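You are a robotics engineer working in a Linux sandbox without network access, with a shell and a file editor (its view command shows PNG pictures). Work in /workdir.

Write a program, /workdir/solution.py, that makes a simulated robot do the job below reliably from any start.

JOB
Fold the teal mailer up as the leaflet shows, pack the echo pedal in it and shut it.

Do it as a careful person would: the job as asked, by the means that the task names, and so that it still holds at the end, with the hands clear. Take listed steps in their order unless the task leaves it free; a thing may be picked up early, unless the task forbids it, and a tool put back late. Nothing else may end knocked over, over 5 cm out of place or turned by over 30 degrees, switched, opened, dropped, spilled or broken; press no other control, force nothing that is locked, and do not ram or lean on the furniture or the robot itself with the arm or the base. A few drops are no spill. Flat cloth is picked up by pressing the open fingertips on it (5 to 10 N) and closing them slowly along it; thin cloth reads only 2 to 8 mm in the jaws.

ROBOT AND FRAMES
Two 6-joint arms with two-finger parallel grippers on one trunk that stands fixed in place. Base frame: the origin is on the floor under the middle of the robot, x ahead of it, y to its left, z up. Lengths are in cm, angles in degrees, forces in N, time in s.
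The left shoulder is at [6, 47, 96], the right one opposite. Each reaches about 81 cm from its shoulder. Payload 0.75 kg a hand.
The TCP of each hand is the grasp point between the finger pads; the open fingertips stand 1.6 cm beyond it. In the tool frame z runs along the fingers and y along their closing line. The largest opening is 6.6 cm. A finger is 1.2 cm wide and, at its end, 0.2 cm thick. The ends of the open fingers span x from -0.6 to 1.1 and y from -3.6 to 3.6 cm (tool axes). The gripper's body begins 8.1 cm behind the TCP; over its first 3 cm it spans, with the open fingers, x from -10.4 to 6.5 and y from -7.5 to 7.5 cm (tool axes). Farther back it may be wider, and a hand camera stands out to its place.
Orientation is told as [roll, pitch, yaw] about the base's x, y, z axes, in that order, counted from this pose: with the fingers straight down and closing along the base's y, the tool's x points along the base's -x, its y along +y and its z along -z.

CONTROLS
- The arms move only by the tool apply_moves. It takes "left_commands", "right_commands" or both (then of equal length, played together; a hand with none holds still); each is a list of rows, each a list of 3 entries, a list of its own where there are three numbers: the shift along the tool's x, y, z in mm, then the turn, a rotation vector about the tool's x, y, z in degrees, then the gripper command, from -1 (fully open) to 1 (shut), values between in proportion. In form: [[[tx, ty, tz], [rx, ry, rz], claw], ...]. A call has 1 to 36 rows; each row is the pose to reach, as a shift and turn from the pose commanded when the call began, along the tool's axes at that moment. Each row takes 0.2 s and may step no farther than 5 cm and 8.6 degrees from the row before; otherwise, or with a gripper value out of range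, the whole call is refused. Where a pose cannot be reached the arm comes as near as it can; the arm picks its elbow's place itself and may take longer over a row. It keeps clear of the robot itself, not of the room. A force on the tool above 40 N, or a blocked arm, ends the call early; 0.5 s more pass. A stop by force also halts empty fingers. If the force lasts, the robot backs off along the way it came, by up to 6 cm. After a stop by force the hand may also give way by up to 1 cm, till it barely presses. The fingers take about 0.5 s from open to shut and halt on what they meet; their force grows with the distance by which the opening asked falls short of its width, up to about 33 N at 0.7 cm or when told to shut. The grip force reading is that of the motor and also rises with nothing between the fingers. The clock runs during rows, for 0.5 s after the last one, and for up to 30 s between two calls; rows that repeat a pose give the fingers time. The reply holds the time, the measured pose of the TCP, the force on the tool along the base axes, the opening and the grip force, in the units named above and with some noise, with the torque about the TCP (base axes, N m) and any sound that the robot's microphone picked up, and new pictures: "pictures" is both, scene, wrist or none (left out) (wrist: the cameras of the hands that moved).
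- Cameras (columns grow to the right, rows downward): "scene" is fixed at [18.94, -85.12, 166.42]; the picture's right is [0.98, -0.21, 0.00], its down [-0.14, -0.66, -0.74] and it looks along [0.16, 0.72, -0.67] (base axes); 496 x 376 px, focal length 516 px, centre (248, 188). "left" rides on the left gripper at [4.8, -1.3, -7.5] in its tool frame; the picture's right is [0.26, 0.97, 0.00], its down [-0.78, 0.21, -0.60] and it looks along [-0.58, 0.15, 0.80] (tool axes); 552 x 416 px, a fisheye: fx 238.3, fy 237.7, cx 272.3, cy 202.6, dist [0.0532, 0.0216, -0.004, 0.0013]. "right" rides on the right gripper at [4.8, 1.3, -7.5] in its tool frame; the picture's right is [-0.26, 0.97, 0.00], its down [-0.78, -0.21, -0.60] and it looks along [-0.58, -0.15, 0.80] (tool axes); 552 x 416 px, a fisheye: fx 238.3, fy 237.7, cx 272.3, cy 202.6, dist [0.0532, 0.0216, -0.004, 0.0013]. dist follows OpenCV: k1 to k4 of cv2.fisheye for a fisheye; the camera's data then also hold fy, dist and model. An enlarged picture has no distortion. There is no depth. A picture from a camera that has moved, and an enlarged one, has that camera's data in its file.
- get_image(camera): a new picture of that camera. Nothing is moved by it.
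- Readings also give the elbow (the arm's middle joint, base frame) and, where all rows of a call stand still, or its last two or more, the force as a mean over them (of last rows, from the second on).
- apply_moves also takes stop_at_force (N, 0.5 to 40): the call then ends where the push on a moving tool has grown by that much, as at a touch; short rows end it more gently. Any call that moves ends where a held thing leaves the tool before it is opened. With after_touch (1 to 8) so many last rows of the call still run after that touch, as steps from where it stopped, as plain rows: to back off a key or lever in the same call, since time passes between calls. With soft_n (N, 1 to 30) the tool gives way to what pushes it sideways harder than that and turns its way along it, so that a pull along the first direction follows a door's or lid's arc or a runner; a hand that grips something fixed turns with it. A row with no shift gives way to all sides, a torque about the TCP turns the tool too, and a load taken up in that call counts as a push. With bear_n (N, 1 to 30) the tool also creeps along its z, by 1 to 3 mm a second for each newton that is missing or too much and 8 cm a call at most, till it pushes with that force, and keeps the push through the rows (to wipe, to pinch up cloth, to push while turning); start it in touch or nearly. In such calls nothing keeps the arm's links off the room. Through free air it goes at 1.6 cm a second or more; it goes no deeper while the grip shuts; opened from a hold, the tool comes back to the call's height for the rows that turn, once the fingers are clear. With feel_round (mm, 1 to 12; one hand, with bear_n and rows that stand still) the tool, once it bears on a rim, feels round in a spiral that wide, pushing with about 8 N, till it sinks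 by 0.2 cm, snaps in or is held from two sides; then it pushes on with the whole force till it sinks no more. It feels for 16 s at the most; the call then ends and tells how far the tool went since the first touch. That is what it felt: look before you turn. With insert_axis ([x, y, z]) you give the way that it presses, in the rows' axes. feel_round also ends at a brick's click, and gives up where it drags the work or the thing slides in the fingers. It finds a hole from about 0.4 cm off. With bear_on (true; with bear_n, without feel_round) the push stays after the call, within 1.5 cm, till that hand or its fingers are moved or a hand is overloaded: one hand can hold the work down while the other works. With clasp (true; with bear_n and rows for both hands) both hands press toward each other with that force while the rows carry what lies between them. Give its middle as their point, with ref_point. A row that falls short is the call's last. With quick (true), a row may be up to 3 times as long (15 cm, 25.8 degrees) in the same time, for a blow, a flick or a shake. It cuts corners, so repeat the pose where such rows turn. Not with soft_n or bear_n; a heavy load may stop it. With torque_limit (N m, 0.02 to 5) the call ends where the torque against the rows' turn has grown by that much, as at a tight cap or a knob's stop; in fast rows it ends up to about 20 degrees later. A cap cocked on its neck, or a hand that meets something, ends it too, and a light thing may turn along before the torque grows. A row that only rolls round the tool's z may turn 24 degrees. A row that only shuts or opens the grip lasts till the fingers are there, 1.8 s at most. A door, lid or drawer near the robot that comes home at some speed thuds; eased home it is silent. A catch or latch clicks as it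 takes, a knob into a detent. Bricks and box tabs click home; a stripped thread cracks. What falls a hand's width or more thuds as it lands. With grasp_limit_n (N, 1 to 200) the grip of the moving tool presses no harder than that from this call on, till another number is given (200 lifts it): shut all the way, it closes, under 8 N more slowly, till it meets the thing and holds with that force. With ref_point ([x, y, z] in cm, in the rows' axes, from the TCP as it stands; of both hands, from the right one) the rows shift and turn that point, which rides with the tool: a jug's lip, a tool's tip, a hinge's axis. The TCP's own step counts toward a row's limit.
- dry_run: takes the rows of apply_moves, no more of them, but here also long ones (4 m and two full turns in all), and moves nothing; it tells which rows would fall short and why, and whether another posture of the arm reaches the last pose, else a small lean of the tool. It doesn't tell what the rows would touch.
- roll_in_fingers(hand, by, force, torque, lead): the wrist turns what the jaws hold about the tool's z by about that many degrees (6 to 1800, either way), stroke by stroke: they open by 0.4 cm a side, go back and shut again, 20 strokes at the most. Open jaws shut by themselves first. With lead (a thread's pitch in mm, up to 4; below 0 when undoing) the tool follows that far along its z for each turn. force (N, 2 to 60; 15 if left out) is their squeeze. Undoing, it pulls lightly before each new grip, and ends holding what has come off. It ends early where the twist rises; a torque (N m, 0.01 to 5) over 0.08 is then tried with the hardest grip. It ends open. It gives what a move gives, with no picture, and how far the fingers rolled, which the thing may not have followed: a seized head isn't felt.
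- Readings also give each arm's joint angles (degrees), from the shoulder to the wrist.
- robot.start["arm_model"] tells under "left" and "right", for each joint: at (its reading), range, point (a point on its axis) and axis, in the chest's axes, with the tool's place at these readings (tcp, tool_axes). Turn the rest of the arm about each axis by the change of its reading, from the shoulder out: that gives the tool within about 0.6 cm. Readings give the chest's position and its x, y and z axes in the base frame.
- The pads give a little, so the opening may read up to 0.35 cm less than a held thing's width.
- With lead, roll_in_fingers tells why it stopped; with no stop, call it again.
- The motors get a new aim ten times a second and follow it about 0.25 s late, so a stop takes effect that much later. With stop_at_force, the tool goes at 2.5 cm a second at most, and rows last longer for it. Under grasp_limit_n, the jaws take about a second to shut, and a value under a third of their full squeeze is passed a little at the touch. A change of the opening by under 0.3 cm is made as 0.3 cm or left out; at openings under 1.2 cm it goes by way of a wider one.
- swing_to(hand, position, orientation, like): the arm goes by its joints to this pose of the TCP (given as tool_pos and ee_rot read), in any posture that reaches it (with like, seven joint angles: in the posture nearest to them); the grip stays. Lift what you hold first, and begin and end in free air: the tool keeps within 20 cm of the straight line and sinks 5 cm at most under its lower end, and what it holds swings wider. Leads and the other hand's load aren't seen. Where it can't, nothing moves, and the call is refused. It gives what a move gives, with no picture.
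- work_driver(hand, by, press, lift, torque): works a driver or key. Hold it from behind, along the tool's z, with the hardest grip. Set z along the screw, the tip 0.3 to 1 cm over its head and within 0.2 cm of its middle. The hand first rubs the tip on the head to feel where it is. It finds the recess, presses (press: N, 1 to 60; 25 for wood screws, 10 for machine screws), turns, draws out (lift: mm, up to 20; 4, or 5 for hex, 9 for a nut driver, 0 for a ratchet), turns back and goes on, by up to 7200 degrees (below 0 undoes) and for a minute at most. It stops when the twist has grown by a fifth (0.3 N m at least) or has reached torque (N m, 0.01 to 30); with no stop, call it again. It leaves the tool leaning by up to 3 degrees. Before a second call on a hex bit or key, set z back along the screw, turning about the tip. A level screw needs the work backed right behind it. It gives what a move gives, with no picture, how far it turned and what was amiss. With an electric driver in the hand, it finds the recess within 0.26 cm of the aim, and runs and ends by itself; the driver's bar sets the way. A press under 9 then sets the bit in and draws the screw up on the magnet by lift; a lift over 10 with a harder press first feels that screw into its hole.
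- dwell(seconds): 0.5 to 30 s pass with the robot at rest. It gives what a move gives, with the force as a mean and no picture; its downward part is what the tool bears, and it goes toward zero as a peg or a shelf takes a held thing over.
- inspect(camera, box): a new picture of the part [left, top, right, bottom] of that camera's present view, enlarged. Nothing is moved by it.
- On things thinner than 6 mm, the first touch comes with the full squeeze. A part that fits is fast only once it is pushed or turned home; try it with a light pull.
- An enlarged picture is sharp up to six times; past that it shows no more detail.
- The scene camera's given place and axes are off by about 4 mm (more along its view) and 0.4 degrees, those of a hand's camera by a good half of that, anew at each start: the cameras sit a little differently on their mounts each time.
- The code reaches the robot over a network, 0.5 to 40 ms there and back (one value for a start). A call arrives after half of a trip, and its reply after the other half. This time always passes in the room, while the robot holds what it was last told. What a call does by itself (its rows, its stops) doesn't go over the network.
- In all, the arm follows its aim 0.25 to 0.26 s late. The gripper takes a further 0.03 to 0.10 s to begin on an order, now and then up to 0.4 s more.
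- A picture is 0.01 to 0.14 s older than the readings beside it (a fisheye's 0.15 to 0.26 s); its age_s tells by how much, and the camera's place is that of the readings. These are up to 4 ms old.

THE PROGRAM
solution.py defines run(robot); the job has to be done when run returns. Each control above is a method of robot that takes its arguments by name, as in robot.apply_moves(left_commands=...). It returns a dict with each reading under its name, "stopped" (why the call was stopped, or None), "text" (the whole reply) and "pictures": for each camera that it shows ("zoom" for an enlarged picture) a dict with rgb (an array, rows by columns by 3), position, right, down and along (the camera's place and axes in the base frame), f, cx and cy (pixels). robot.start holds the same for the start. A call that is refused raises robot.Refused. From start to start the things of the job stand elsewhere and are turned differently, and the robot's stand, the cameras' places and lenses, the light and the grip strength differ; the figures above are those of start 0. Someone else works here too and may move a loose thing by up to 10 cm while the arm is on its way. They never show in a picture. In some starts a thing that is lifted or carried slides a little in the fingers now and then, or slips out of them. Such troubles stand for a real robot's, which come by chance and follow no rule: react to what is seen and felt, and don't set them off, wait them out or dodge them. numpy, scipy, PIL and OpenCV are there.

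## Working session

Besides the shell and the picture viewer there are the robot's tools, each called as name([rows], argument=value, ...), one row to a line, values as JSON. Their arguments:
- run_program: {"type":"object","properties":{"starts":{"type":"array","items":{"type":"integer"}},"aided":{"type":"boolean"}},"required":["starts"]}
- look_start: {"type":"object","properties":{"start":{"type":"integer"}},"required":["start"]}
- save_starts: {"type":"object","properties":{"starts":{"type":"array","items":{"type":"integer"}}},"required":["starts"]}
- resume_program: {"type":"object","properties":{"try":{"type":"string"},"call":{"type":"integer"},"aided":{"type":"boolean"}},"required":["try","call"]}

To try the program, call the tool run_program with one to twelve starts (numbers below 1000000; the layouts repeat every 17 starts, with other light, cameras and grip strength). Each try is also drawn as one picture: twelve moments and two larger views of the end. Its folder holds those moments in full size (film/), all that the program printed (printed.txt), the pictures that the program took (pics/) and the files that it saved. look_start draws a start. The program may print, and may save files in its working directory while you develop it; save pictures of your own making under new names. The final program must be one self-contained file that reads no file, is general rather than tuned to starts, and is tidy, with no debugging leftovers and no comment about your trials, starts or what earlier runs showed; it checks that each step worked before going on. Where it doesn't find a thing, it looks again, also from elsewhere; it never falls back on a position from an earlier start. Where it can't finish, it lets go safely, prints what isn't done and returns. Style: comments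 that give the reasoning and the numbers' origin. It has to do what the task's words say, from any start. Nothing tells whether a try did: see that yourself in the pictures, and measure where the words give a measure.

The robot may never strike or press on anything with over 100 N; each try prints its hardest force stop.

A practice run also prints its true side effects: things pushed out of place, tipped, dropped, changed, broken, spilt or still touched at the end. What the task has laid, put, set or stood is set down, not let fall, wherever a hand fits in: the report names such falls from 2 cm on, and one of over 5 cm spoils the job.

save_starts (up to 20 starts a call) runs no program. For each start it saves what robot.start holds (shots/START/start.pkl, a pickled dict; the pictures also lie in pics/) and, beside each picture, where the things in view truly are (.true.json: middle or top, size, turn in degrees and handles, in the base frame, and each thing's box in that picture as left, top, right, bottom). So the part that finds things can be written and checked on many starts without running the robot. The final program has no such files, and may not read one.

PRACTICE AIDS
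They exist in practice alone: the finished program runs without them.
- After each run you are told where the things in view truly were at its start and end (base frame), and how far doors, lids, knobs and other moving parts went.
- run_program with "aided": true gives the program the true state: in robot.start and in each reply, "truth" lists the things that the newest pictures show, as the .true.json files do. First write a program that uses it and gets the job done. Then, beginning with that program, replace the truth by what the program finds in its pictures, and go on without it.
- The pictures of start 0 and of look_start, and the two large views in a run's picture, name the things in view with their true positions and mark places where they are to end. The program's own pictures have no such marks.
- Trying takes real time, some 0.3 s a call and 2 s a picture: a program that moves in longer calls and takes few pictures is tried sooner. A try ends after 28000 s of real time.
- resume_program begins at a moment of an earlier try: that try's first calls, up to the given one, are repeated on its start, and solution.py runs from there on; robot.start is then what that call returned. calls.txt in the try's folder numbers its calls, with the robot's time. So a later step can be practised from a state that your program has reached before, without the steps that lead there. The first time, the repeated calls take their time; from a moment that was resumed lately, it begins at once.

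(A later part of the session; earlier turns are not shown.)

```bash
cd /workdir && ls && ls runs | tail -20 && cat runs/041_start7007/notes.txt
```

```text
build.py
cal.pkl
cal1.py
cal2.py
cal3.py
cal4.py
cal5.py
dry.py
e.py
ed.py
geo.py
ls.sh
m1.png
m2.png
mx.sh
pics
q1.py
q2.py
q3.py
runs
s1.py
s2.py
shots
sim.py
solution.py
src
start0
t1.py
t10.py
t11.py
t12.py
t13.py
t14.py
t15.py
t16.py
t17.py
t18.py
t19.py
t2.py
t20.py
t21.py
t22.py
t3.py
t4.py
t5.py
t6.py
t7.py
t8.py
t9.py
tl.py
vd.py
040_start112
040_start131
040_start149
040_start168
040_start177
040_start18
040_start203
040_start204
040_start36
040_start55
040_start74
040_start94
041_start1001
041_start2002
041_start3003
041_start4004
041_start5005
041_start6006
041_start7007
041_start8008
cal 4833.0 [0.88 0.93 0.79 0.81 0.9  0.85 0.9  0.84 0.89 0.85 0.91 0.77 0.93 0.86 0.89]
cal [36.19 0.17 h-26.0]  [ 0.26  0.19 -0.3 ] 0.6 (array([ 60.15, -20.89,  73.7 ]), np.float64(100.84085070390732))
== pedal t23
grasp 0.94
  pedal 29 [54.0, -24.2, 76.1] -80.0 0
pedal [ 60.06 -20.87  73.7 ] 98.46521705647513 (array([ 55.04, -23.61,  73.7 ]), np.float64(103.34822193205223))
grasp 0.94
pedal [ 55.04 -23.61  73.7 ] 103.34822193205223 (array([ 54.56, -23.58,  73.7 ]), np.float64(100.83699825929035))
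width 4.36
  pedal 35 [53.8, -24.2, 78.1] -80.0 0
lift 36 t42 w4.36 [-0.1 -0.1 -0.7] 0
  pedal 37 [48.6, -30.0, 78.1] -79.0 0
carry 38 t44 w4.36 [-0.1 -0.1 -0.6] 0
  pedal 39 [48.6, -30.1, 83.0] -80.0 0
carry 40 t46 w4.36 [-0.  -0.1 -0.6] 0
  pedal 41 [45.9, -19.2, 83.3] -80.0 0
carry 42 t47 w4.36 [-0.2 -0.2 -0.7] 0
  pedal 43 [53.5, -27.2, 83.2] -80.0 1
carry 44 t49 w4.36 [-0.1 -0.2 -0.7] 1
  pedal 45 [53.6, -27.2, 78.3] -80.0 1
carry 46 t51 w4.36 [-0.1 -0.1 -0.7] 0
  pedal 47 [53.8, -24.4, 77.0] -80.0 0
  pedal 48 [53.8, -24.3, 76.2] -80.0 0
    49 down [35.9 -0.0 h-27] w4.36
share 0.89
54 look [36.18 0.15 h-26.1] flap-1 l.be1 r.fe1 r.wg-1 
== pedal t60
grasp 0.94
pedal [ 54.4  -23.85  73.7 ] 98.7800147457011 (array([ 54.34, -23.62,  73.7 ]), np.float64(101.63042716811002))
width 4.36
  pedal 63 [53.8, -24.1, 78.3] -80.0 0
lift 64 t74 w4.36 [-0.3 -0.2 -0.7] 0
  pedal 65 [48.7, -30.0, 78.2] -80.0 0
carry 66 t76 w4.36 [-0.3 -0.1 -0.6] 0
  pedal 67 [48.7, -30.0, 83.2] -80.0 0
carry 68 t77 w4.36 [-0.2 -0.2 -0.6] 0
  pedal 69 [45.9, -19.0, 83.3] -80.0 0
carry 70 t79 w4.36 [-0.4 -0.1 -0.6] 0
  pedal 71 [53.7, -27.2, 83.2] -80.0 0
carry 72 t81 w4.36 [-0.3 -0.2 -0.6] 0
  pedal 73 [53.7, -27.2, 78.3] -80.0 0
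carry 74 t83 w4.36 [-0.3 -0.2 -0.6] 0
  pedal 75 [53.6, -24.2, 76.9] -80.0 0
  pedal 76 [53.6, -24.2, 76.1] -80.0 0
    77 down w4.36
share 0.9
82 look [36.22 0.16 h-26.0] flap-1 l.I-1 l.be1 r.O1 r.W-1 r.I-1 r.wg-1 
== pedal t92
grasp 0.94
pedal [ 54.18 -23.79  73.7 ] 99.43531346766775 (array([ 54.23, -23.59,  73.7 ]), np.float64(102.02618846247321))
width 4.36
  pedal 91 [53.5, -24.1, 78.3] -79.0 0
lift 92 t106 w4.36 [-0.2 -0.2 -0.8] 0
  pedal 93 [48.5, -30.0, 78.3] -79.0 0
carry 94 t108 w4.36 [-0.2 -0.1 -0.7] 0
  pedal 95 [48.5, -30.0, 83.3] -79.0 0
carry 96 t109 w4.36 [-0.2 -0.1 -0.7] 0
  pedal 97 [45.7, -19.2, 83.5] -79.0 0
carry 98 t111 w4.36 [-0.3 -0.1 -0.9] 0
  pedal 99 [53.5, -27.2, 83.3] -79.0 0
carry 100 t113 w4.36 [-0.3 -0.2 -0.8] 0
  pedal 101 [53.6, -27.2, 78.3] -79.0 0
carry 102 t115 w4.36 [-0.3 -0.2 -0.8] 0
  pedal 103 [53.6, -24.2, 77.0] -79.0 0
  pedal 104 [53.5, -24.2, 76.2] -79.0 0
    105 down w4.36
share 0.9
110 look [36.21 0.13 h-26.1] flap-1 l.I-1 l.be1 r.O1 r.W-1 r.I-1 r.be1 r.wg-1 
```

```bash
cd /workdir && wc src/*.py && cat build.py && cat src/a_geom.py src/b_arm.py
```

```text
   66   213  1621 src/a_geom.py
  205  1587 12058 src/b_arm.py
  132   774  6187 src/c_mailer.py
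  219  1678 13234 src/d_see.py
  118   766  6133 src/d_sef.py
   48   336  2561 src/d_seg.py
  122   633  8425 src/dev.py
  537  3165 27846 src/e_job.py
  125   799  6995 src/f_plan.py
   24    87  1366 src/kin0.py
   85   315  4685 src/lib0.py
   44    95  2564 src/model0.py
 1725 10448 93675 total
import glob,sys
s=''.join(open(f).read() for f in sorted(glob.glob('/workdir/src/[a-z]_*.py')))
if 'final' not in sys.argv: s+=open('/workdir/src/dev.py').read()+open('/workdir/e.py').read()
open('/workdir/solution.py','w').write(s); compile(s,'solution.py','exec')
import collections
import itertools
import re

import cv2
import numpy as np
from scipy.optimize import least_squares
from scipy.spatial.transform import Rotation

HANDS = ("left", "right")
SIDE = {"left": 1, "right": -1}
OTHER = {"left": "right", "right": "left"}
UP = np.array([0.0, 0.0, 1.0])


class GiveUp(Exception):
    """A step could not be done; the text says what is left undone."""


class Stopped(Exception):
    """The robot ended a call early."""


class Moved(Exception):
    """The mailer is not where it was last seen."""


# ----------------------------------------------------------------------------- geometry

def rot(vector):
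    """Rotation matrix of a rotation vector in degrees."""
    return cv2.Rodrigues(np.radians(np.array(vector, float)))[0]


def rotvec(matrix):
    return Rotation.from_matrix(matrix).as_rotvec(degrees=True)


def between(a, b, share):
    return a @ rot(share * rotvec(a.T @ b))


def unit(vector):
    vector = np.array(vector, float)
    return vector / (np.linalg.norm(vector, axis=-1, keepdims=True) + 1e-12)


def cos(degrees):
    return np.cos(np.radians(degrees))


def sin(degrees):
    return np.sin(np.radians(degrees))


def wrap(degrees, period=360.0):
    return (degrees + period / 2) % period - period / 2


def inside(polygon, points):
    """Which of the 2-D points lie in the polygon (even-odd rule)."""
    a, b = polygon, np.roll(polygon, -1, 0)
    x, y = points[:, :1], points[:, 1:2]
    cut = (b[:, 0] - a[:, 0]) * (y - a[:, 1]) / (b[:, 1] - a[:, 1] + 1e-12) + a[:, 0]
    return (((a[:, 1] > y) != (b[:, 1] > y)) & (x < cut)).sum(1) % 2 == 1


# ----------------------------------------------------------------------------- arms

# Link sizes (cm) as robot.start["arm_model"] gives them: the elbow stands 30 cm up and 6 cm ahead of the shoulder.
UPPER_ARM, FOREARM, WRIST_TO_TCP = np.array([6.0, 0.0, 30.0]), 30.0, 19.96
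DOWN = np.diag([-1.0, 1.0, -1.0])                       # tool axes at roll = pitch = yaw = 0
FLANGE = np.array([[0.0, 0, 1], [0, 1, 0], [-1, 0, 0]])  # tool axes in the last link's frame
TIP = np.array([0.25, 0.0, 1.6])                        # midway between the fingertips, in the tool frame
MAX_OPEN = 6.6
# A joint stops short of its command by its friction, and the shoulder also sags (degrees, command against reading).
# The shoulder's share of both grows with the weight it bears (per N m).
FRICTION, FRICTION_PER_LOAD = np.array([0.14, 0.62, 0.45, 0.25, 0.25, 0.2]), np.array([0, 0.074, 0, 0, 0, 0])
SAG, SAG_PER_LOAD = np.array([0.0, 0.33, 0.18, 0.0, 0.1, 0.0]), np.array([0, 0.14, 0, 0, 0, 0])
STIFFNESS = np.array([2.5, 4.0, 6.5, 1.25, 2.3, 0.3])    # N m per degree
LOWEST, HIGHEST = np.array([[-175, -104, 2, -175, -105, -175], [175, 70, 178, 175, 126, 175]])   # the joints' ranges


class Arm:
    """One arm's kinematics. Poses are true ones (fingertip place, tool axes): the joints' offsets are added in."""

    def __init__(self, hand, reply):
        self.hand, self.side = hand, SIDE[hand]
        self.shoulder = np.round(np.array(reply["chest position"]) + reply["arm_model"][hand]["point"][1], 1)
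        self.offset = np.zeros(6)   # true joint angle minus its reading
        self.mount = np.zeros(6)    # the camera's shift and turn on its mount, in tool axes
        self.read(reply)
        self.command = self.tcp, self.axes, MAX_OPEN   # the TCP pose and opening that the robot was last told
        self.goal = self.pose() + (self.width,)
        self.push, self.sure = np.zeros(3), False

    def read(self, reply):
        self.tcp = np.array(reply[self.hand + "_tool_pos"], float)
        self.axes = Rotation.from_euler("xyz", reply[self.hand + "_ee_rot"], degrees=True).as_matrix() @ DOWN
        self.joints = np.delete(np.array(reply[self.hand + "_joint angles"], float), 2)
        self.width = reply[self.hand + "_gripper_width"]
        self.force = np.array(reply[self.hand + "_wrist_force"], float)

    def chain(self, q):
        """TCP, tool axes, and each joint's point and axis at the joint angles q."""
        s = self.side
        turns = [(0, 0, -s * q[0]), (0, q[1], 0), (0, q[2] - 90, 0), (-s * q[3], 0, 0), (0, q[4], 0), (-s * q[5], 0, 0)]
        local = [(0, 0, -s), (0, 1, 0), (0, 1, 0), (-s, 0, 0), (0, 1, 0), (-s, 0, 0)]
        links = {1: UPPER_ARM, 3: (FOREARM, 0, 0), 5: (WRIST_TO_TCP, 0, 0)}
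        p, frame, points, axes = self.shoulder, np.eye(3), [], []
        for j in range(6):
            points.append(p)
            axes.append(frame @ local[j])
            frame = frame @ rot(turns[j])
            p = p + frame @ links.get(j, (0, 0, 0))
        return p, frame @ FLANGE, np.array(points), np.array(axes)

    def jacobian(self, q, point):
        """Shift (cm) of a point that rides with the tool, and the tool's turn, per degree of each joint."""
        _, _, points, axes = self.chain(q)
        return np.vstack([np.radians(np.cross(axes, point - points)).T, axes.T])

    def load(self, q):
        """The arm's weight about the shoulder (N m), from 0.8 kg at the elbow, 0.7 at the wrist and 0.6 in the hand."""
        p, axes, points, joint_axes = self.chain(q)
        moment = np.array([0.8, 0.7, 0.6]) @ (np.array([points[2], points[4], p - 11 * axes[:, 2]]) - self.shoulder)
        return -0.0981 * np.cross(joint_axes[1], moment)[2]

    def solve(self, tip, axes):
        """Joint angles (elbow up) that put the fingertips there, and how far the wrist is short of full stretch."""
        wrist = tip - axes @ TIP - WRIST_TO_TCP * axes[:, 2] - self.shoulder
        upper, crank = np.linalg.norm(UPPER_ARM), np.degrees(np.arctan2(UPPER_ARM[0], UPPER_ARM[2]))
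        slack = upper + FOREARM - np.linalg.norm(wrist)
        d = upper + FOREARM - max(slack, 0.2)
        heading = np.degrees(np.arctan2(wrist[1], wrist[0]))
        rise = np.degrees(np.arctan2(wrist[2], np.hypot(wrist[0], wrist[1])))
        lift = 90 - crank - rise - np.degrees(np.arccos((upper ** 2 + d ** 2 - FOREARM ** 2) / (2 * upper * d)))
        elbow = 180 + crank - np.degrees(np.arccos((upper ** 2 + FOREARM ** 2 - d ** 2) / (2 * upper * FOREARM)))
        forearm = rot((0, 0, heading)) @ rot((0, lift + elbow - 90, 0))
        a, b, c = Rotation.from_matrix(forearm.T @ axes @ FLANGE.T).as_euler("XYX", degrees=True)
        # The rolls are counted so that a pose just beyond their upper end doesn't come out at the lower one.
        rolls = wrap(-self.side * np.array([a, c]) - 15) + 15
        return np.array([-self.side * heading, lift, elbow, rolls[0], b, rolls[1]]), slack

    def spare(self, tip, axes):
        """How far a pose is from the arm's limits and from a straight wrist; from 1 on it is comfortable."""
        q, slack = self.solve(tip, axes)
        return min(slack / 2.5, (q[4] - 10) / 15, *np.minimum(q - LOWEST, HIGHEST - q) / (10, 8, 5, 30, 10, 20))

    def correction(self, joints):
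        """The rigid motion (turn, shift) that takes the tool as read to the tool as it truly is."""
        p, axes = self.chain(joints)[:2]
        true_p, true_axes = self.chain(joints + self.offset)[:2]
        turn = true_axes @ axes.T
        return turn, true_p - turn @ p

    def pose(self):
        turn, shift = self.correction(self.joints)
        return turn @ (self.tcp + self.axes @ TIP) + shift, turn @ self.axes

    def stopped(self, opening):
        """After a stop the command is known only to within the joints' friction, till the next swing."""
        q = self.solve(self.tcp + self.axes @ TIP, self.axes)[0]
        self.command = self.chain(q - 0.8 * (SAG + SAG_PER_LOAD * self.load(q)))[:2] + (opening,)
        self.goal, self.push, self.sure = self.pose() + (opening,), np.zeros(3), False


class Hands:
    """Plays paths of true fingertip poses on one or both arms."""

    def __init__(self, robot):
        self.robot = robot
        self.arms = {hand: Arm(hand, robot.start) for hand in HANDS}
        self.reply, self.clicks = robot.start, 0

    def __getitem__(self, hand):
        return self.arms[hand]

    def take(self, reply):
        self.reply = reply
        self.clicks += (reply.get("heard") or "").count("click")
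        for arm in self.arms.values():
            arm.read(reply)

    def swing(self, hand, tip, axes):
        """Go by swing_to, which also tells exactly what pose is commanded."""
        arm = self[hand]
        q = arm.solve(tip, axes)[0]
        q = np.clip(q - arm.offset - SAG - SAG_PER_LOAD * arm.load(q), LOWEST + 1, HIGHEST - 1)
        p, told = arm.chain(q)[:2]
        angles = Rotation.from_matrix(told @ DOWN).as_euler("xyz", degrees=True)
        self.take(self.robot.swing_to(hand=hand, position=p.tolist(), orientation=angles.tolist(),
                                      like=np.insert(q, 2, 0).tolist()))
        arm.command, arm.goal, arm.push = (p, told, arm.command[2]), (tip, axes, arm.goal[2]), np.zeros(3)
        arm.sure = True

    def play(self, paths, speed=12.0, turn_speed=35.0, rest=1, carrying=False):
        """paths: hand -> list of (tip, axes, opening, push in N), played together."""
        rows = self.spread(paths, 0.2 * speed, 0.2 * turn_speed)
        queue = {hand: self.commands(self[hand], rows[hand], rest) for hand in paths}
        goals = {hand: rows[hand][-1] if hand in paths else arm.goal + (arm.push,) for hand, arm in self.arms.items()}
        while any(queue.values()):
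            told = {hand: arm.command for hand, arm in self.arms.items()}
            queue = within_limits(told, queue)
            count = len(next(iter(queue.values())))
            done, arguments = min(count, 36), {}
            for hand, commands in queue.items():
                p0, axes0, _ = told[hand]
                arguments[hand + "_commands"] = [
                    [(10 * axes0.T @ (p - p0)).tolist(), rotvec(axes0.T @ axes).tolist(),
                     float(np.clip(1 - 2 * opening / MAX_OPEN, -1, 1))] for p, axes, opening in commands[:done]]
            self.take(self.robot.apply_moves(**arguments))
            why = self.reply["stopped"]
            if why:
                number = re.search(r"row (\d+)", why)
                done = int(number[1]) if number else done
                queue = {hand: queue.get(hand, [told[hand]] * count) for hand in HANDS}
                for hand, arm in self.arms.items():
                    arm.stopped(queue[hand][done - 1][2])
                # Card that slides out from between loose fingers also ends a call; that is no reason to break off.
                if carrying or "left the tool" not in why:
                    raise Stopped(why)
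                done = max(min(done, count - 1), 1)
            else:
                for hand, commands in queue.items():
                    self[hand].command = commands[done - 1]
                    self[hand].sure &= f"{hand} hand out of reach" not in self.reply["text"]
            queue = {hand: commands[done:] for hand, commands in queue.items()}
        for hand, goal in goals.items():
            self[hand].goal, self[hand].push = goal[:3], goal[3]

    def spread(self, paths, step, turn_step):
        """Fill the paths in with rows no farther apart than step (cm) and turn_step (degrees)."""
        rows = {hand: [self[hand].goal + (self[hand].push,)] for hand in paths}
        for points in zip(*paths.values()):
            legs = {hand: (rows[hand][-1], point) for hand, point in zip(paths, points)}
            count = max(max(np.linalg.norm(b[0] - a[0]) / step, np.linalg.norm(rotvec(a[1].T @ b[1])) / turn_step,
                            abs(b[2] - a[2]) / 2.5, np.linalg.norm(b[3] - a[3]) / 6, 1) for a, b in legs.values())
            count = int(np.ceil(count - 1e-6))
            for hand, (a, b) in legs.items():
                turn = rotvec(a[1].T @ b[1])
                for f in np.arange(1, count + 1) / count:
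                    rows[hand].append((a[0] + f * (b[0] - a[0]), a[1] @ rot(f * turn), a[2] + f * (b[2] - a[2]),
                                       a[3] + f * (b[3] - a[3])))
        return rows

    @staticmethod
    def commands(arm, rows, rest):
        """TCP commands for the rows: each joint is led by its friction while it moves, and by the push asked for."""
        q = np.array([arm.solve(tip, axes)[0] for tip, axes, _, _ in rows])
        give = np.array([0.573 * arm.jacobian(a, row[0])[:3].T @ row[3] / STIFFNESS for a, row in zip(q, rows)])
        load = np.array([[arm.load(a)] for a in q[1:]])
        lead = np.tanh(np.diff(q + 0.15 * give, axis=0) / 0.05) * (FRICTION + FRICTION_PER_LOAD * load)
        aims = q[1:] + give[1:] - arm.offset - SAG - SAG_PER_LOAD * load
        # The last lead is kept till the joints have arrived and then dropped, or they would creep on past the goal.
        aims = np.vstack([aims + lead] + [aims[-1] + lead[-1]] * rest + [aims[-1]])
        aims = np.clip(aims, LOWEST + 0.5, HIGHEST - 0.5)
        widths = [row[2] for row in rows[1:]] + [rows[-1][2]] * (rest + 1)
        return [arm.chain(aim)[:2] + (width,) for aim, width in zip(aims, widths)]


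def within_limits(told, queue):
    """Split any row that would step farther than a row may (5 cm, 8.6 degrees)."""
    result, last = {hand: [] for hand in queue}, [told[hand] for hand in queue]
    for row in zip(*queue.values()):
        count = int(np.ceil(max(max(np.linalg.norm(b[0] - a[0]) / 4.9, np.linalg.norm(rotvec(a[1].T @ b[1])) / 8.5, 1)
                                for a, b in zip(last, row))))
        for hand, a, b in zip(queue, last, row):
            result[hand] += [(a[0] + f * (b[0] - a[0]), between(a[1], b[1], f), b[2]) for f in np.arange(1, count + 1) / count]
        last = row
    return result
```

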